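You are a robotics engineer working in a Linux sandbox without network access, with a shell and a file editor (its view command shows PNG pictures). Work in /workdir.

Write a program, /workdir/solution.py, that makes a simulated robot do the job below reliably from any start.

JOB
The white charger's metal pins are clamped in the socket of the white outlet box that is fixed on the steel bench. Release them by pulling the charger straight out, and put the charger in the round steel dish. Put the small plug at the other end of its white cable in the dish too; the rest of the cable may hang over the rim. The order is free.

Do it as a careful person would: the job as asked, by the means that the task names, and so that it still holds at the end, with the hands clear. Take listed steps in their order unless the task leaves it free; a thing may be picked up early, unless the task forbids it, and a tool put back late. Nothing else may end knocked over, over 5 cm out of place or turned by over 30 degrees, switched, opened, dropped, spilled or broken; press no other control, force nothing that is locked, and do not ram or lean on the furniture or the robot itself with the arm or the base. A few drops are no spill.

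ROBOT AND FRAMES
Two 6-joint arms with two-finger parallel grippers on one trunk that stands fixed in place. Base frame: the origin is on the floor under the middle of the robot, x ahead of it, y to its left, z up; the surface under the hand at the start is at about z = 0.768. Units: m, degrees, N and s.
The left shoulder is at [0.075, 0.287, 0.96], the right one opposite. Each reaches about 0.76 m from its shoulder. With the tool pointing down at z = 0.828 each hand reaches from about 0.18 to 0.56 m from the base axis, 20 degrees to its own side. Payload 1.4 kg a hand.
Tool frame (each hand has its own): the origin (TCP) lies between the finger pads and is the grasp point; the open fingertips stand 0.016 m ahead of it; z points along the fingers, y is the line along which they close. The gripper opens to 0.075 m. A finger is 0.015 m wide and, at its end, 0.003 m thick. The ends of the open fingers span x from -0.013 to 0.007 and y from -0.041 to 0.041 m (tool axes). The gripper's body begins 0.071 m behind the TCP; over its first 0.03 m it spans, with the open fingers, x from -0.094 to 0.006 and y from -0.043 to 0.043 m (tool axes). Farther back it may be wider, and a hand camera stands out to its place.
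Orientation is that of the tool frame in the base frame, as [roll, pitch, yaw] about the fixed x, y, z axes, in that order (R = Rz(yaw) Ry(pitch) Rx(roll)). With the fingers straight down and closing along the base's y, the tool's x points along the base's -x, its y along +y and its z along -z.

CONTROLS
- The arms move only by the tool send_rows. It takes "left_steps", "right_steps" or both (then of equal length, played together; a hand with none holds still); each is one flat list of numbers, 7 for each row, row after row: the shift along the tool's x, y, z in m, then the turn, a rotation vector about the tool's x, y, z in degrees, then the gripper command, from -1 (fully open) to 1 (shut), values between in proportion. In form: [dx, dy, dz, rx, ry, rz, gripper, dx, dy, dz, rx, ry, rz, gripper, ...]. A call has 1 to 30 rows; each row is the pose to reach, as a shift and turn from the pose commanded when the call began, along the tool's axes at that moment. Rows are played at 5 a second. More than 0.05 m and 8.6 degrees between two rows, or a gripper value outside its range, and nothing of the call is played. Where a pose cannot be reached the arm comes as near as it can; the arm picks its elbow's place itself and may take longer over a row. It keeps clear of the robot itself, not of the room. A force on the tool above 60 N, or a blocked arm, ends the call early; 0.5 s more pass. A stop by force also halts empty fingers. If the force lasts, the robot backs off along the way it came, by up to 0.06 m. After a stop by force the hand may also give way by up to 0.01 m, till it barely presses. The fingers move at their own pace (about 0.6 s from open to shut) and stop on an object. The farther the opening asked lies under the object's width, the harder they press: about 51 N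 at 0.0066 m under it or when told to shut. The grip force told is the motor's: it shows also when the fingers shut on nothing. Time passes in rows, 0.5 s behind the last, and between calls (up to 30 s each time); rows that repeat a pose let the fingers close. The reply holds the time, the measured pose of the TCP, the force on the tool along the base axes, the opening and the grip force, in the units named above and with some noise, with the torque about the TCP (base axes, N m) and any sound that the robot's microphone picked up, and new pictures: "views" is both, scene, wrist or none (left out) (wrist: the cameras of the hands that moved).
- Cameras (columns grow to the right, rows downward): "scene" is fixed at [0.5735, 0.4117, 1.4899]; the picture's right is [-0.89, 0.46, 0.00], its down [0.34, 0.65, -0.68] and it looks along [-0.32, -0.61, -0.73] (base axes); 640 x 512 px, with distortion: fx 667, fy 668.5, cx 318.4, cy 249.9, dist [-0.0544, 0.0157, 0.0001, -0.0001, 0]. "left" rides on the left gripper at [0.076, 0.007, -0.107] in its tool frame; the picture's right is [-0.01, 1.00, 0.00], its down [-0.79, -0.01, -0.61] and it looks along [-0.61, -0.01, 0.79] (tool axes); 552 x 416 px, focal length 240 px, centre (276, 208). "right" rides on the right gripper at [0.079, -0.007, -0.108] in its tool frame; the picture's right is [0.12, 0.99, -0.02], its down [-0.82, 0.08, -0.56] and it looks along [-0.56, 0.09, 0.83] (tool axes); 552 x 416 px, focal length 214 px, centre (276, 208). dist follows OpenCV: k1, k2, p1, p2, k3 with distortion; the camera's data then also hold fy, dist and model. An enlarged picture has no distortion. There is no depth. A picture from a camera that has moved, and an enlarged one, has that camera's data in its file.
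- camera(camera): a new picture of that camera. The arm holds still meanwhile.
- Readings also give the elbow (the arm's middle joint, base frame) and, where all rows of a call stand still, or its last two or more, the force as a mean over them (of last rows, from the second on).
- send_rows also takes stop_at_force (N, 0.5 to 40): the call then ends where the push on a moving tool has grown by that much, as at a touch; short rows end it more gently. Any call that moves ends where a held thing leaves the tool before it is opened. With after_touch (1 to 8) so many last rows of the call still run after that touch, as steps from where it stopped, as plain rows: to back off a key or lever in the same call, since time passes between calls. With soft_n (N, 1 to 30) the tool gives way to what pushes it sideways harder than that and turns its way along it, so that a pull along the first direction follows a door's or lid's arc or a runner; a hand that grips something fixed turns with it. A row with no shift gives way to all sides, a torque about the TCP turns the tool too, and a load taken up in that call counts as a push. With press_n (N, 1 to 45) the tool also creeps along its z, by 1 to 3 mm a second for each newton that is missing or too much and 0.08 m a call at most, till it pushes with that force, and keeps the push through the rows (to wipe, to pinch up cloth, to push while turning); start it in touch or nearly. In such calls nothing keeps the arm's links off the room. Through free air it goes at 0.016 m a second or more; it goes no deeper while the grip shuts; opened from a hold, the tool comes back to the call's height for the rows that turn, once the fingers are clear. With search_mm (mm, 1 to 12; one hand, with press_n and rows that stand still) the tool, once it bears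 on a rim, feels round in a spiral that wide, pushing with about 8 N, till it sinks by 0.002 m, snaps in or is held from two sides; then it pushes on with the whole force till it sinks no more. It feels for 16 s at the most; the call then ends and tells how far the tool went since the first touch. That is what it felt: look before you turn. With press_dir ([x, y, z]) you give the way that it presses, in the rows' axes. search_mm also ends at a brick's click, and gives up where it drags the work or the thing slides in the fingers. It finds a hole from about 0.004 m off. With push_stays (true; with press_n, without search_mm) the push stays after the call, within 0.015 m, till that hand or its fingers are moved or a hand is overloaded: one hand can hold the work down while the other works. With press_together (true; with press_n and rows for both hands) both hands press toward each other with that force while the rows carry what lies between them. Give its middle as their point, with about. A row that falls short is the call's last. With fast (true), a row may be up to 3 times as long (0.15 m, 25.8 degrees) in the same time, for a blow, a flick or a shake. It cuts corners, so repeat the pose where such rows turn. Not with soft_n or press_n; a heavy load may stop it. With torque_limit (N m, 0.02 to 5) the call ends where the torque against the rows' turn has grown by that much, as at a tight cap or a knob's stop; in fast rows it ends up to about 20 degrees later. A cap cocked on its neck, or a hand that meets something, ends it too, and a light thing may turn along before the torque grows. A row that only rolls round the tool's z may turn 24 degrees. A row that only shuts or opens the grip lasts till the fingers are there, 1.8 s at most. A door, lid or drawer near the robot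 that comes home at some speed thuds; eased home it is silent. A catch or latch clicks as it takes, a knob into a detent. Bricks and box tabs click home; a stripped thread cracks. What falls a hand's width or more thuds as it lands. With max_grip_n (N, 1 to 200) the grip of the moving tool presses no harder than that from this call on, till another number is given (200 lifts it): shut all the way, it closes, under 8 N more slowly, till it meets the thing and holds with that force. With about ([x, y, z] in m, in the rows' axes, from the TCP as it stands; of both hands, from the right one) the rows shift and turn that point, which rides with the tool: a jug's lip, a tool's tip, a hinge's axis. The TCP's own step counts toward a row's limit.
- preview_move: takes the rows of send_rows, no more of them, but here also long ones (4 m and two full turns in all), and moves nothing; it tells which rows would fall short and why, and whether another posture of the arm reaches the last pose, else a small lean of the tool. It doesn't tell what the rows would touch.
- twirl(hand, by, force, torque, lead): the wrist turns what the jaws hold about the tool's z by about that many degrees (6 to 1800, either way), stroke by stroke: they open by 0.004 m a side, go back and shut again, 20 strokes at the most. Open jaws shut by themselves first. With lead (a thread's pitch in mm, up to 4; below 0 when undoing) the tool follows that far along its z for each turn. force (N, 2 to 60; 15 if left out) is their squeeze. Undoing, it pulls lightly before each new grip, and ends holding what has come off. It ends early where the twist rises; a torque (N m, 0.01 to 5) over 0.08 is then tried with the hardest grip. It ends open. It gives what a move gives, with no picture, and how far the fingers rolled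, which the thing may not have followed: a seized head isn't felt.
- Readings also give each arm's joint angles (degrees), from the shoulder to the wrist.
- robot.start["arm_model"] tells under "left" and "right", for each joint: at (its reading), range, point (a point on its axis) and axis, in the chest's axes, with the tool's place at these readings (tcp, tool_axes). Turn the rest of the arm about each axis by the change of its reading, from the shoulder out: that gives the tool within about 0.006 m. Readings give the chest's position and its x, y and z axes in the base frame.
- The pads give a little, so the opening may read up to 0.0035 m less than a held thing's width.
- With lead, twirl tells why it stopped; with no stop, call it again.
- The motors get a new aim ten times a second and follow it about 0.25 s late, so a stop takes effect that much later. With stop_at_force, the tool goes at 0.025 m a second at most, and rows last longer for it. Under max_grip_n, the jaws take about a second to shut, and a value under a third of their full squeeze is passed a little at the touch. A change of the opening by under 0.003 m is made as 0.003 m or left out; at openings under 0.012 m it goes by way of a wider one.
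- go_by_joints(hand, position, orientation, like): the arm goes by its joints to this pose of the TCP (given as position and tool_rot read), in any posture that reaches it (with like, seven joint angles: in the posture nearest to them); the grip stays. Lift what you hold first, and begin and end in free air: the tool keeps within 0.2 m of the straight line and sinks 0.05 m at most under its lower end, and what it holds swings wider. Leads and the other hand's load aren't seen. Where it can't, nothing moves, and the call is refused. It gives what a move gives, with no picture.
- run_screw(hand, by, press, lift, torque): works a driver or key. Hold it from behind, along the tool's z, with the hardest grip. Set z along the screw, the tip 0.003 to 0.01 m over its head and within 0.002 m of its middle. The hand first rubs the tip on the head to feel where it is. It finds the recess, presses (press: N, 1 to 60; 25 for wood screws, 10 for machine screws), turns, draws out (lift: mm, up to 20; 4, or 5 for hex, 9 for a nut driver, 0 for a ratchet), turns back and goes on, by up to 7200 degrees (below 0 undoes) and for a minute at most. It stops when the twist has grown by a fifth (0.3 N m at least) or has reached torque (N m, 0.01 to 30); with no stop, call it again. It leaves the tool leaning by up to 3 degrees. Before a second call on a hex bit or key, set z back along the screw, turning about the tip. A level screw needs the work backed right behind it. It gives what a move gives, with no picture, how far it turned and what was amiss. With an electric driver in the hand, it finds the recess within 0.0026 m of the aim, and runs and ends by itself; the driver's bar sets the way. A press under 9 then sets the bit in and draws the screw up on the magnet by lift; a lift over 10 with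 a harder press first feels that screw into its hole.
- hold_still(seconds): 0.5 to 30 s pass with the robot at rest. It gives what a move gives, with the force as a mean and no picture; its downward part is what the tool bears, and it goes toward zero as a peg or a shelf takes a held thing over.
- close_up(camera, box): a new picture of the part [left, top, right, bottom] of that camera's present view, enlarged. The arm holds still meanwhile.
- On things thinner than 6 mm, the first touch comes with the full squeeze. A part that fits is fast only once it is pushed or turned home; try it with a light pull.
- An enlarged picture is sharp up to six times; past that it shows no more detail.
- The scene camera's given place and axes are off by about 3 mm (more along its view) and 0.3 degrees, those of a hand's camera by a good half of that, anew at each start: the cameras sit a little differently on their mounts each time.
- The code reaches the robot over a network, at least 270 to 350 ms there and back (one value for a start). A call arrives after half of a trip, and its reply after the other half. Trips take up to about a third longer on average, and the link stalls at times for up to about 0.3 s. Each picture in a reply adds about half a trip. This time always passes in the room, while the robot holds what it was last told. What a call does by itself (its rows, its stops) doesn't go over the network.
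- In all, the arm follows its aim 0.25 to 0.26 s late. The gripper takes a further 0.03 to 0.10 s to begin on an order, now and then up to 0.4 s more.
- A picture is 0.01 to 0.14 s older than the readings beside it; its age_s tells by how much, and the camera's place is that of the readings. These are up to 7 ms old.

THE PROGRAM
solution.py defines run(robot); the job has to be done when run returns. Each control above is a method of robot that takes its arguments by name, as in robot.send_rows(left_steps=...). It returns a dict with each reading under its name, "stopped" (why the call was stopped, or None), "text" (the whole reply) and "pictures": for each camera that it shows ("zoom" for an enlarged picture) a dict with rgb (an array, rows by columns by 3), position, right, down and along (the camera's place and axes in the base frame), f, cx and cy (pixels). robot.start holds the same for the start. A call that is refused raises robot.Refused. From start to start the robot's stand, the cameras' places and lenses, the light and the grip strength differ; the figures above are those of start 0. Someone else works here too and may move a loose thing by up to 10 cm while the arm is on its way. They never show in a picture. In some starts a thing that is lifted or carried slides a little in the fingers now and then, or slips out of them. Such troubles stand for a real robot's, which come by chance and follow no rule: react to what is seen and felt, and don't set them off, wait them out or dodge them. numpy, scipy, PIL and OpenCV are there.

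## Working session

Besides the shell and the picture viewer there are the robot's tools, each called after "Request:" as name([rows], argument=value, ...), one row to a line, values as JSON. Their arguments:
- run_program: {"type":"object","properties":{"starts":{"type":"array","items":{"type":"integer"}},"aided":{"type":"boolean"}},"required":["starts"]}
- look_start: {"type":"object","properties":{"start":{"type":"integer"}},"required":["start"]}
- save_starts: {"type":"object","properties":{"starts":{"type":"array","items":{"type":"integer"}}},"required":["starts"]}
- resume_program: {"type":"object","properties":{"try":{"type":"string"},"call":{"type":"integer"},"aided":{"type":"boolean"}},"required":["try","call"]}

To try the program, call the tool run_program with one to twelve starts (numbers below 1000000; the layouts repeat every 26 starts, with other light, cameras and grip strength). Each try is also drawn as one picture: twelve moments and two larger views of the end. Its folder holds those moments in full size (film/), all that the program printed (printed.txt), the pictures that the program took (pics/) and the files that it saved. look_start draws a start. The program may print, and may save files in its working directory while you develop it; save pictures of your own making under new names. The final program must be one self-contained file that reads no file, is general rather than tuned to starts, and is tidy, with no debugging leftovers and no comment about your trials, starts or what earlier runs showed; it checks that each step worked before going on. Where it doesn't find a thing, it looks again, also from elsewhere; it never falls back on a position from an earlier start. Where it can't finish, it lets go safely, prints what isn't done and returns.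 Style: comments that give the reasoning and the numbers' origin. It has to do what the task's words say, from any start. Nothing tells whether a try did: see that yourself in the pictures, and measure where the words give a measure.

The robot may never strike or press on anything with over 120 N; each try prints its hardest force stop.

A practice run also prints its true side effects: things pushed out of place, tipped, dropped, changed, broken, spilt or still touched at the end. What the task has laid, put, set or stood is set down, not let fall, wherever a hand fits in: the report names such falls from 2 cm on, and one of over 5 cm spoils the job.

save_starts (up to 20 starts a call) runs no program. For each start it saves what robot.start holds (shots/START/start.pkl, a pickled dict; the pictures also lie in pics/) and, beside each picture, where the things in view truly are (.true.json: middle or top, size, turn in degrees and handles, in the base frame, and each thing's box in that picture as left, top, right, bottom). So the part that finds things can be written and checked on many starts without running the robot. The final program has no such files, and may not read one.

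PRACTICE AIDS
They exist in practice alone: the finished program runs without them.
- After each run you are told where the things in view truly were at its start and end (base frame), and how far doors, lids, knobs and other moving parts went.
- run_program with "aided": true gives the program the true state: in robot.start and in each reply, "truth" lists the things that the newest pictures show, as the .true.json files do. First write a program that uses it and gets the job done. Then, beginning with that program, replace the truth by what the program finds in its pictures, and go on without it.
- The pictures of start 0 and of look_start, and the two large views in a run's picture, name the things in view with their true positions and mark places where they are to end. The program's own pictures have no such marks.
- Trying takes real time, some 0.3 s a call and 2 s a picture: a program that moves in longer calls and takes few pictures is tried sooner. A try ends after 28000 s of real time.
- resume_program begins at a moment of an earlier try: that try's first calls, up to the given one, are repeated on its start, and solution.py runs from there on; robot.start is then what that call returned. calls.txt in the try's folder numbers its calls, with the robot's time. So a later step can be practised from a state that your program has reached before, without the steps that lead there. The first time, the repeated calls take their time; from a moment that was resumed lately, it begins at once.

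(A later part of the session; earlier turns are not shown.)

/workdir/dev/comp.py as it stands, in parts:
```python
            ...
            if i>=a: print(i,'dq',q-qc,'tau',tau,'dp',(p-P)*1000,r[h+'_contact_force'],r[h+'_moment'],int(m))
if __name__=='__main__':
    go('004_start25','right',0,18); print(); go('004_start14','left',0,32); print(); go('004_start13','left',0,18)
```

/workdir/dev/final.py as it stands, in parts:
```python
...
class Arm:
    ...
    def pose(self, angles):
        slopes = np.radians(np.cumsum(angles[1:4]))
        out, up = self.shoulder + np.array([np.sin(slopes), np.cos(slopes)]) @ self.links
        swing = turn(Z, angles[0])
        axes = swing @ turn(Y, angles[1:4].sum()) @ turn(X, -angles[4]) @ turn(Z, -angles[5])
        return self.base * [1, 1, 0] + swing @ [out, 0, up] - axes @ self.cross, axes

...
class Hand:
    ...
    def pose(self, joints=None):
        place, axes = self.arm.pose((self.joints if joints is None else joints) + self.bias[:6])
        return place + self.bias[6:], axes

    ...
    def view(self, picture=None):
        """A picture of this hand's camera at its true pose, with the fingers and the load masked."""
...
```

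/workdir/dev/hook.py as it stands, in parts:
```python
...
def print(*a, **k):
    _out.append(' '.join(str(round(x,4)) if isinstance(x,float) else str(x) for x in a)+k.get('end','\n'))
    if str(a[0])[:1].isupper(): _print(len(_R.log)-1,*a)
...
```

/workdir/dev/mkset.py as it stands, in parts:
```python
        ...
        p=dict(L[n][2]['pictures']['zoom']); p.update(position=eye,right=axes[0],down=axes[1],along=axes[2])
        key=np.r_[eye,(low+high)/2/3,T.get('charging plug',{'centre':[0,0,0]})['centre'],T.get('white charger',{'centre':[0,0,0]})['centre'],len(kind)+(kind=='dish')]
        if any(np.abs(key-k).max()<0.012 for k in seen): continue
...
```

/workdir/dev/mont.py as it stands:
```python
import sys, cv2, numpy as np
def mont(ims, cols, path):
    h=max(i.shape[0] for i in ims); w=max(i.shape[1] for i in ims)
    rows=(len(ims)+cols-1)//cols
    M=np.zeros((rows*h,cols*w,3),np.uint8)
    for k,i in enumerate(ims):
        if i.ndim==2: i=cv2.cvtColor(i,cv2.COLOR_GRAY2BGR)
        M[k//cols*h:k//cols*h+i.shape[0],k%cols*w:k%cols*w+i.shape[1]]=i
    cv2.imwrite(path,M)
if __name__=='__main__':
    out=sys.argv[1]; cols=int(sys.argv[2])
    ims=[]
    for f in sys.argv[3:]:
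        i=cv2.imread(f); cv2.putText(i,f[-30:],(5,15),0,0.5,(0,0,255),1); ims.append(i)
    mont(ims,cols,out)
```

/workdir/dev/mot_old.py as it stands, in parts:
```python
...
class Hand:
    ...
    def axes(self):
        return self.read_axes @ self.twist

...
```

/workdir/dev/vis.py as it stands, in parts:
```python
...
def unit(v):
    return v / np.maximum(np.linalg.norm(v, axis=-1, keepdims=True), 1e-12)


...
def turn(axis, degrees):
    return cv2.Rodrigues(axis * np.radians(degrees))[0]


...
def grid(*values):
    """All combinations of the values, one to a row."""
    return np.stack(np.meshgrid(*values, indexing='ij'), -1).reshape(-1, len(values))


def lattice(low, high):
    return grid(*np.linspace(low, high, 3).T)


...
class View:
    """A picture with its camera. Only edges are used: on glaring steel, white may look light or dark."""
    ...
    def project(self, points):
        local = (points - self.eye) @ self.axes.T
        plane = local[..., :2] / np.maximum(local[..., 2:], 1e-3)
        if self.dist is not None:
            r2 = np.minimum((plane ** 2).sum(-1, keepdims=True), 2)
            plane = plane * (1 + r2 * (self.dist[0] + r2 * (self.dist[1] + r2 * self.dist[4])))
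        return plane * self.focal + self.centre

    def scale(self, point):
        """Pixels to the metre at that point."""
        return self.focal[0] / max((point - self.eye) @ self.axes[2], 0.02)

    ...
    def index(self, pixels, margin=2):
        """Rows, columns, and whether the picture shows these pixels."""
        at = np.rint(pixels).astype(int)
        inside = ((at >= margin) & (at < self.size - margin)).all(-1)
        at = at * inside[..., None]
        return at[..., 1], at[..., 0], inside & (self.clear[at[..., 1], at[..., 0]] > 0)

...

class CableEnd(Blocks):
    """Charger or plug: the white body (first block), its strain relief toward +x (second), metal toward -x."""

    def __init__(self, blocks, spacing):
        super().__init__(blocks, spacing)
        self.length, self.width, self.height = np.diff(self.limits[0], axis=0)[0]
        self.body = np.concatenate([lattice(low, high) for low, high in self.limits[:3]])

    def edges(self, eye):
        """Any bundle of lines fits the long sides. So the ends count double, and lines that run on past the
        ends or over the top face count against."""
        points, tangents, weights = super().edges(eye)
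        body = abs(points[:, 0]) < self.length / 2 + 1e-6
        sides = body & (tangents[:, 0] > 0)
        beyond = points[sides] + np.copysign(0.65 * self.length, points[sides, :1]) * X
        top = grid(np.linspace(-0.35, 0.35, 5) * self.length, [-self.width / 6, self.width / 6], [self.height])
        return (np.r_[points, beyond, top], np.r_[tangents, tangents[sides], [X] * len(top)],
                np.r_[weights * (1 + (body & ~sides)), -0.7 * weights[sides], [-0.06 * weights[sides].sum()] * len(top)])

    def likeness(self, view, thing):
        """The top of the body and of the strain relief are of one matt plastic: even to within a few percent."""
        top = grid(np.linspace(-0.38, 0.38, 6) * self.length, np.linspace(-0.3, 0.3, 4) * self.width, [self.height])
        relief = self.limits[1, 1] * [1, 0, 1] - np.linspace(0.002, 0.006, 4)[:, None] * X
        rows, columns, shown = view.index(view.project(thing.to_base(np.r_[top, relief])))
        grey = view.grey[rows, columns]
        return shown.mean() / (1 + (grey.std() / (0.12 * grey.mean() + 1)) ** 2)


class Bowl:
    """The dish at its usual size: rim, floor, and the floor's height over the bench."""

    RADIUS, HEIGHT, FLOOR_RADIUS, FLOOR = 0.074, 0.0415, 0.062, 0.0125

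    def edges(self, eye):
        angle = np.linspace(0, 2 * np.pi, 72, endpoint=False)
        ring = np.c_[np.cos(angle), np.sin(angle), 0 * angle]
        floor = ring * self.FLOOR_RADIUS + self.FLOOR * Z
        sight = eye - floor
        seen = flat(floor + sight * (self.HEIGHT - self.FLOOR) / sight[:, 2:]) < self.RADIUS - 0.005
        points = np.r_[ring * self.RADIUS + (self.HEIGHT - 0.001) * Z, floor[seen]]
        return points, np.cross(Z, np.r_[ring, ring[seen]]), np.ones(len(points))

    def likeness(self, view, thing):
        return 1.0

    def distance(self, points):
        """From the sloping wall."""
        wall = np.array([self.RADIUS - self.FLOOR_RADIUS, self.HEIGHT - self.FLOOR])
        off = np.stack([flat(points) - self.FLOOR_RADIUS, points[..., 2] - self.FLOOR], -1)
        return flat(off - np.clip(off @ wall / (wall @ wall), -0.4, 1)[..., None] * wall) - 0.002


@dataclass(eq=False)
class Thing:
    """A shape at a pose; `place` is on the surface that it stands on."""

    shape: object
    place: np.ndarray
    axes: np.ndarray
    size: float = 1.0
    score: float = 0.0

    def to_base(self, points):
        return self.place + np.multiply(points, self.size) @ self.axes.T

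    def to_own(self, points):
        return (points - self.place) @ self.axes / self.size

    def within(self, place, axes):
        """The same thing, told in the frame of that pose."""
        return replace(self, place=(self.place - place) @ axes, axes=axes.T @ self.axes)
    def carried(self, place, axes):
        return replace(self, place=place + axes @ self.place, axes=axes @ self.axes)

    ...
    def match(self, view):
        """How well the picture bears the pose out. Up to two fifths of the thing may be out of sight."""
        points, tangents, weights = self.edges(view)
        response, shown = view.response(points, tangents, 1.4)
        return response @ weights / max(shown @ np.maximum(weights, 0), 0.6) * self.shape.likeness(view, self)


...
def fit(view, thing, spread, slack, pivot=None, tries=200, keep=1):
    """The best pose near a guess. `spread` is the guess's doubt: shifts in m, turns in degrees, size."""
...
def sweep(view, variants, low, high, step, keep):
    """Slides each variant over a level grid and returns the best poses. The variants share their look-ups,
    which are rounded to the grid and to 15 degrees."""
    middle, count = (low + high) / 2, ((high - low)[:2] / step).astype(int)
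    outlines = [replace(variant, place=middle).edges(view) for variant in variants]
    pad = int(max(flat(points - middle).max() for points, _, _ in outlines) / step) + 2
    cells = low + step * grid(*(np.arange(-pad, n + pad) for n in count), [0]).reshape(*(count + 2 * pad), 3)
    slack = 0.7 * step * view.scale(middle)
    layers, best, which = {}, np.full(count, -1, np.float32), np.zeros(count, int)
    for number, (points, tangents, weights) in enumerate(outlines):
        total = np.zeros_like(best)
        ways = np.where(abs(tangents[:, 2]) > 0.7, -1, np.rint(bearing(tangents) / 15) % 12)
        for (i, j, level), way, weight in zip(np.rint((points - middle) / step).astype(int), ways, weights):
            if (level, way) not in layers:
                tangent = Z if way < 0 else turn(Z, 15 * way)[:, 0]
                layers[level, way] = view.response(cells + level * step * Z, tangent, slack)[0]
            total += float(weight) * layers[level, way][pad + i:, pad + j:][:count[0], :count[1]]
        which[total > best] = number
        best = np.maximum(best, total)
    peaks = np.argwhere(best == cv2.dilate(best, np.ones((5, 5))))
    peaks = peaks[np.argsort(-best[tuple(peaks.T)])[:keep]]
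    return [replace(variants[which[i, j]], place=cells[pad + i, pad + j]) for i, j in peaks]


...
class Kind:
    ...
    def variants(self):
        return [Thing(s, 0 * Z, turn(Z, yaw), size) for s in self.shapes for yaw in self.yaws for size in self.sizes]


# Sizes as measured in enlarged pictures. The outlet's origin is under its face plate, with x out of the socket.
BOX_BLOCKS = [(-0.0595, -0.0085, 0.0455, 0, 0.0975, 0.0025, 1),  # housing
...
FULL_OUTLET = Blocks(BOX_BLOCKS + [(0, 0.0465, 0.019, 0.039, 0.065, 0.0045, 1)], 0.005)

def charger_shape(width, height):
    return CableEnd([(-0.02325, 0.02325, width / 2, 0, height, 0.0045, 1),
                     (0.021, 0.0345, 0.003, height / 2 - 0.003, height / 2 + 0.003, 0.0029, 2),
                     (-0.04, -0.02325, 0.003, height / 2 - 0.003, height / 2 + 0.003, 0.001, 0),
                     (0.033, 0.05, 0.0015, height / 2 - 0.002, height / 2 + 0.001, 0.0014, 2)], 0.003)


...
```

View /workdir/dev/m0.png

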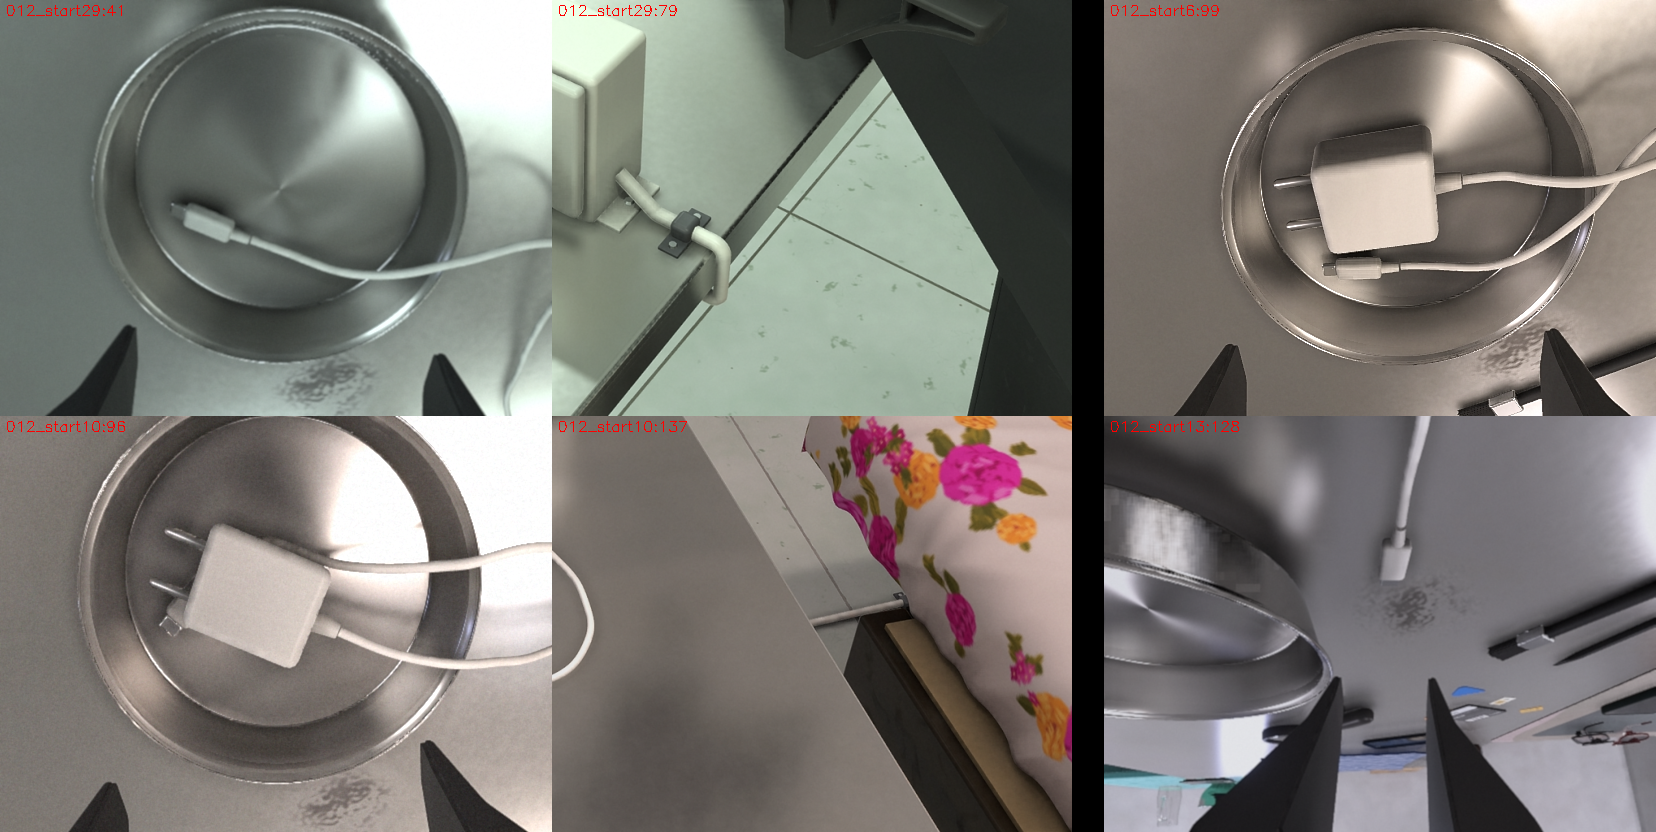

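```bash
cd /workdir; python3 - <<'EOF'
s=open('/workdir/dev/vis.py').read()
a=s.index('class CableEnd'); b=s.index('class Bowl')
s=s[:a]+'''class CableEnd(Blocks):
    """Charger or plug, about the middle of its white body: blocks on one axis, each (x from, x to, width, height,
    edge radius, weight). They are the body, the strain relief toward +x, the metal toward -x, and some cable."""

    def __init__(self, blocks, spacing):
        super().__init__([(a, b, w / 2, -h / 2, h / 2, *rest) for a, b, w, h, *rest in blocks], spacing)
        self.half = self.limits[0, 1]
        self.body = np.concatenate([lattice(low, high) for low, high in self.limits[:3]])

    def face(self, eye, along, across):
        """Points on that long face of the body which shows best."""
        normal, way = (Z, Y) if abs(eye[2]) * self.half[1] > abs(eye[1]) * self.half[2] else (Y, Z)
        return (grid(along, across) @ [X, way] + np.sign(eye @ normal) * normal) * self.half

    def edges(self, eye):
        """Any bundle of lines fits the long sides. So the ends count double, and lines that run on past the
        ends or over the face count against."""
        points, tangents, weights = super().edges(eye)
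        body = abs(points[:, 0]) < self.half[0] + 1e-6
        sides = body & (tangents[:, 0] > 0)
        beyond = points[sides] + np.copysign(1.3 * self.half[0], points[sides, :1]) * X
        over = self.face(eye, np.linspace(-0.7, 0.7, 5), [-0.25, 0.25])
        against = np.r_[0.7 * weights[sides], [0.06 * weights[sides].sum()] * len(over)]
        return (np.r_[points, beyond, over], np.r_[tangents, [X] * len(against)],
                np.r_[weights * (1 + (body & ~sides)), -against])

    def likeness(self, view, thing):
        """The face and the strain relief are of one matt plastic: even to within a few percent."""
        face = self.face(thing.to_own(view.eye), np.linspace(-0.75, 0.75, 6), np.linspace(-0.5, 0.5, 4))
        relief = self.limits[1, 1] * X - np.linspace(0.002, 0.006, 4)[:, None] * X
        rows, columns, shown = view.index(view.project(np.r_[thing.to_base(face), thing.to_base(relief) + 0.001 * Z]))
        grey = view.grey[rows, columns]
        return shown.mean() / (1 + (grey.std() / (0.12 * grey.mean() + 1)) ** 2)


'''+s[b:]
s=s.replace("outlines = [replace(variant, place=middle).edges(view) for variant in variants]","outlines = [variant.carried(middle, np.eye(3)).edges(view) for variant in variants]")
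s=s.replace("return [replace(variants[which[i, j]], place=cells[pad + i, pad + j]) for i, j in peaks]","return [variants[which[i, j]].carried(cells[pad + i, pad + j], np.eye(3)) for i, j in peaks]")
s=s.replace('''"""A shape at a pose; `place` is on the surface that it stands on."""''','''"""A shape at a pose."""''')
a=s.index('@dataclass(eq=False)\nclass Kind'); b=s.index('# Sizes as measured')
s=s[:a]+'''@dataclass(eq=False)
class Kind:
    """How to look for one kind of thing."""

    name: str
    variants: list  # the ways in which it may stand on the plane z = 0
    step: float  # of the search grid, m
    detail: float  # pixels to the metre at which it is judged
    spread: list  # for fit
    least: float  # score that counts as found


def lying(shape, rolls):
    frames = [turn(Z, yaw) @ turn(X, roll) for yaw, roll in grid(range(0, 360, 10), rolls)]
    return [Thing(shape, abs(axes[2]) @ shape.half * Z, axes) for axes in frames]


'''+s[b:]
s=s[:s.index('\n\ndef charger_shape')]+'''CHARGER_SHAPE = CableEnd([(-0.02325, 0.02325, 0.038, 0.026, 0.0045, 1), (0.021, 0.0345, 0.006, 0.006, 0.0029, 2),
                          (-0.04, -0.02325, 0.021, 0.004, 0.001, 0), (0.033, 0.05, 0.003, 0.003, 0.0014, 2)], 0.003)
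PLUG_SHAPE = CableEnd([(-0.0104, 0.0104, 0.0114, 0.0064, 0.0013, 1), (0.009, 0.019, 0.0042, 0.0042, 0.002, 1.3),
                       (-0.0178, -0.0104, 0.0082, 0.0024, 0.001, 0.4), (0.017, 0.032, 0.003, 0.003, 0.0014, 0.8)], 0.0015)

OUTLET = Kind('outlet box', [Thing(FULL_OUTLET, 0 * Z, turn(Z, yaw)) for yaw in range(0, 360, 6)],
              0.003, 1500, [0.005, 0.005, 0.005, 0, 0, 3, 0], 0.3)
DISH = Kind('dish', [Thing(Bowl(), 0 * Z, np.eye(3), size) for size in np.arange(0.9, 1.13, 0.02)],
            0.002, 1500, [0.002, 0.002, 0.001, 0, 0, 0, 0.015], 0.3)
CHARGER = Kind('charger', lying(CHARGER_SHAPE, [0, 90]), 0.002, 1500, [0.002, 0.002, 0.003, 6, 6, 4, 0], 0.25)
PLUG = Kind('plug', lying(PLUG_SHAPE, [0, 45, 90, 135]), 0.001, 2400, [0.002, 0.002, 0.003, 10, 10, 5, 0], 0.22)
'''
open('/workdir/dev/vis.py','w').write(s)
EOF
cat > dev/cands.py <<'EOF'
import sys,time,glob,os,pickle; sys.path.insert(0,'dev')
from vis import *
def load(s):
    v=View(s['pic']); v.clear=np.unpackbits(s['clear'])[:v.clear.size].reshape(v.clear.shape); return v
def label(s,v,f):
    n,off=('charging plug',-0.005) if s['kind']=='plug' else ('white charger',0.003)
    t=s['T'].get(n)
    if not t: return False
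    B=turn(Z,t['yaw']-90); P=np.array(t['centre'])+off*B[:,0]
    return np.linalg.norm(np.cross(unit(f.place-v.eye),P-f.place))<0.022 and f.axes[:,0]@B[:,0]>0.85
def present(s,v):
    t=s['T'].get('charging plug' if s['kind']=='plug' else 'white charger')
    return bool(t) and (np.array(t['centre'])[:2]>s['low'][:2]+0.003).all() and (np.array(t['centre'])[:2]<s['high'][:2]-0.003).all()
if __name__=='__main__':
    os.makedirs('dev/cand',exist_ok=True)
    for path in sorted(glob.glob('dev/set/*.pkl'))[int(sys.argv[1])::2]:
        out=path.replace('set/','cand/')
        if os.path.exists(out): continue
        R=[]; k=0
        for s in pickle.load(open(path,'rb')):
            if s['kind']!='plug': continue
            v=load(s)
            if not present(s,v) and s['cam']=='scene':
                k+=1
                if k>22: continue
            c=sweep(v,PLUG.variants,s['low'],s['high'],PLUG.step,12)
            f=[fit(v,x,PLUG.spread,0.7*PLUG.step,tries=1) for x in c]
            R.append((s,[(x.place,x.axes) for x in f]))
        pickle.dump(R,open(out,'wb'))
EOF
export OMP_NUM_THREADS=1; time (python3 dev/cands.py 0 & python3 dev/cands.py 1; wait); grep -h -E "search outlet|search dish 0.6" runs/012_*/trace.txt | awk '{print $1,$3,$(NF>14?7:6),$6,$7}' | uniq | tr '\n' ';' | cut -c1-1500
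```

```text
4-15 outlet 0.51 scene 0.51;17-19 dish 0.54 0.54 err;59-59 dish 0.52 0.52 err;102-102 dish 0.45 0.45 err;158-158 dish 0.45 0.45 err;206-206 dish 0.45 0.45 err;255-255 dish 0.46 0.46 err;302-302 dish 0.45 0.45 err;351-351 dish 0.44 0.44 err;3-3 outlet 0.46 scene 0.46;5-6 dish err 0.57 err;47-47 dish err 0.58 err;49-49 dish err 0.57 err;91-91 dish err 0.55 err;3-5 outlet 0.53 scene 0.53;7-9 dish 0.55 0.55 err;31-31 dish 0.53 0.53 err;51-51 dish 0.53 0.53 err;71-71 dish 0.55 0.55 err;97-97 dish 0.52 0.52 err;166-166 dish 0.55 0.55 err;211-211 dish 0.53 0.53 err;255-255 dish 0.53 0.53 err;3-3 outlet 0.56 scene 0.56;5-5 dish 0.68 0.68 err;46-46 dish 0.67 0.67 err;89-89 dish 0.62 0.62 err;3-3 outlet 0.62 scene 0.62;5-5 dish err 0.54 err;49-49 dish err 0.54 err;92-92 dish err 0.54 err;3-5 outlet 0.55 scene 0.55;7-7 dish 0.43 0.43 err;48-48 dish err 0.64 err;50-50 dish err 0.61 err;95-95 dish err 0.63 err;3-3 outlet 0.52 scene 0.52;5-5 dish err 0.63 err;45-45 dish err 0.63 err;86-86 dish err 0.64 err;117-117 dish err 0.63 err;148-148 dish err 0.64 err;179-179 dish err 0.64 err;210-210 dish err 0.63 err;241-241 dish err 0.64 err;4-19 outlet 0.53 scene 0.53;21-21 dish 0.46 0.46 err;63-63 dish err 0.5 err;105-105 dish 0.46 0.46 err;
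real	4m31.193s
user	6m44.400s
sys	0m5.372s
```

```bash
cd /workdir; cat > dev/feat.py <<'EOF'
import sys,time,glob,os,pickle; sys.path.insert(0,'dev')
from cands import *
from mont import mont
np.set_printoptions(precision=2,suppress=True,linewidth=200)
def crop(s,v,b,txt):
    u=v.project(b.to_base([0.007,0,0])); m=3000/v.scale(b.place); M=np.array([[m,0,90-m*u[0]],[0,m,90-m*u[1]]]); im=cv2.warpAffine(s['pic']['rgb'][...,::-1].copy(),M,(180,180))
    p,t,w=b.edges(v)
    for q in v.project(p[w>0])[::3]: im[tuple(np.clip((M@np.r_[q,1]).round().astype(int)[::-1],0,179))]=(0,0,255)
    cv2.putText(im,txt,(2,12),0,0.4,(255,0,0),1); return im
if __name__=='__main__':
    pos=[];neg=[]
    for path in sorted(glob.glob('dev/cand/*.pkl')):
        for s,c in pickle.load(open(path,'rb')):
            v=load(s); F=[Thing(PLUG_SHAPE,*x) for x in c]
            for f in F: f.score=f.match(v)
            F.sort(key=lambda f:-f.score); tag=f"{s['run'][9:]}:{s['n']}"
            P=[f for f in F if label(s,v,f)]; N=[f for f in F if not label(s,v,f) and not (P and np.linalg.norm(f.place-P[0].place)<0.02)]
            if P: pos.append((P[0].score,crop(s,v,P[0],f'{P[0].score:.2f} {tag}')))
            elif present(s,v): print('missed',tag,s['cam'],end='; ')
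            if N: neg.append((N[0].score,crop(s,v,N[0],f'{N[0].score:.2f} {tag}')))
    pos.sort(key=lambda x:x[0]); neg.sort(key=lambda x:-x[0])
    print('\n',np.array([p[0] for p in pos])); print(np.array([p[0] for p in neg[:40]]))
    mont([p[1] for p in pos[:20]+neg[:30]],10,'dev/m0.png')
EOF
OMP_NUM_THREADS=1 python3 dev/feat.py
```

```text
missed 25:13 right; missed 10:56 left; missed 10:96 left; missed 10:103 scene; missed 10:104 scene; missed 10:169 scene; missed 13:162 left; missed 13:205 left; missed 14:84 right; missed 22:90 right; missed 29:41 right; missed 6:99 left; 
 [0.05 0.06 0.06 0.07 0.07 0.1  0.1  0.14 0.2  0.2  0.21 0.23 0.28 0.28 0.28 0.28 0.3  0.3  0.3  0.3  0.31 0.31 0.31 0.32 0.32 0.35 0.36 0.36 0.36 0.36 0.37 0.37 0.38 0.38 0.39 0.39 0.4  0.4  0.4
 0.41 0.41 0.41 0.41 0.42 0.43 0.43 0.43 0.43 0.44 0.45 0.46 0.46 0.46 0.46 0.47 0.48 0.5  0.51 0.54]
[0.41 0.36 0.35 0.34 0.33 0.32 0.31 0.31 0.31 0.31 0.3  0.3  0.3  0.29 0.29 0.27 0.27 0.26 0.26 0.26 0.26 0.26 0.26 0.25 0.25 0.25 0.25 0.25 0.25 0.25 0.24 0.24 0.24 0.24 0.24 0.24 0.24 0.24 0.24
 0.24]
```

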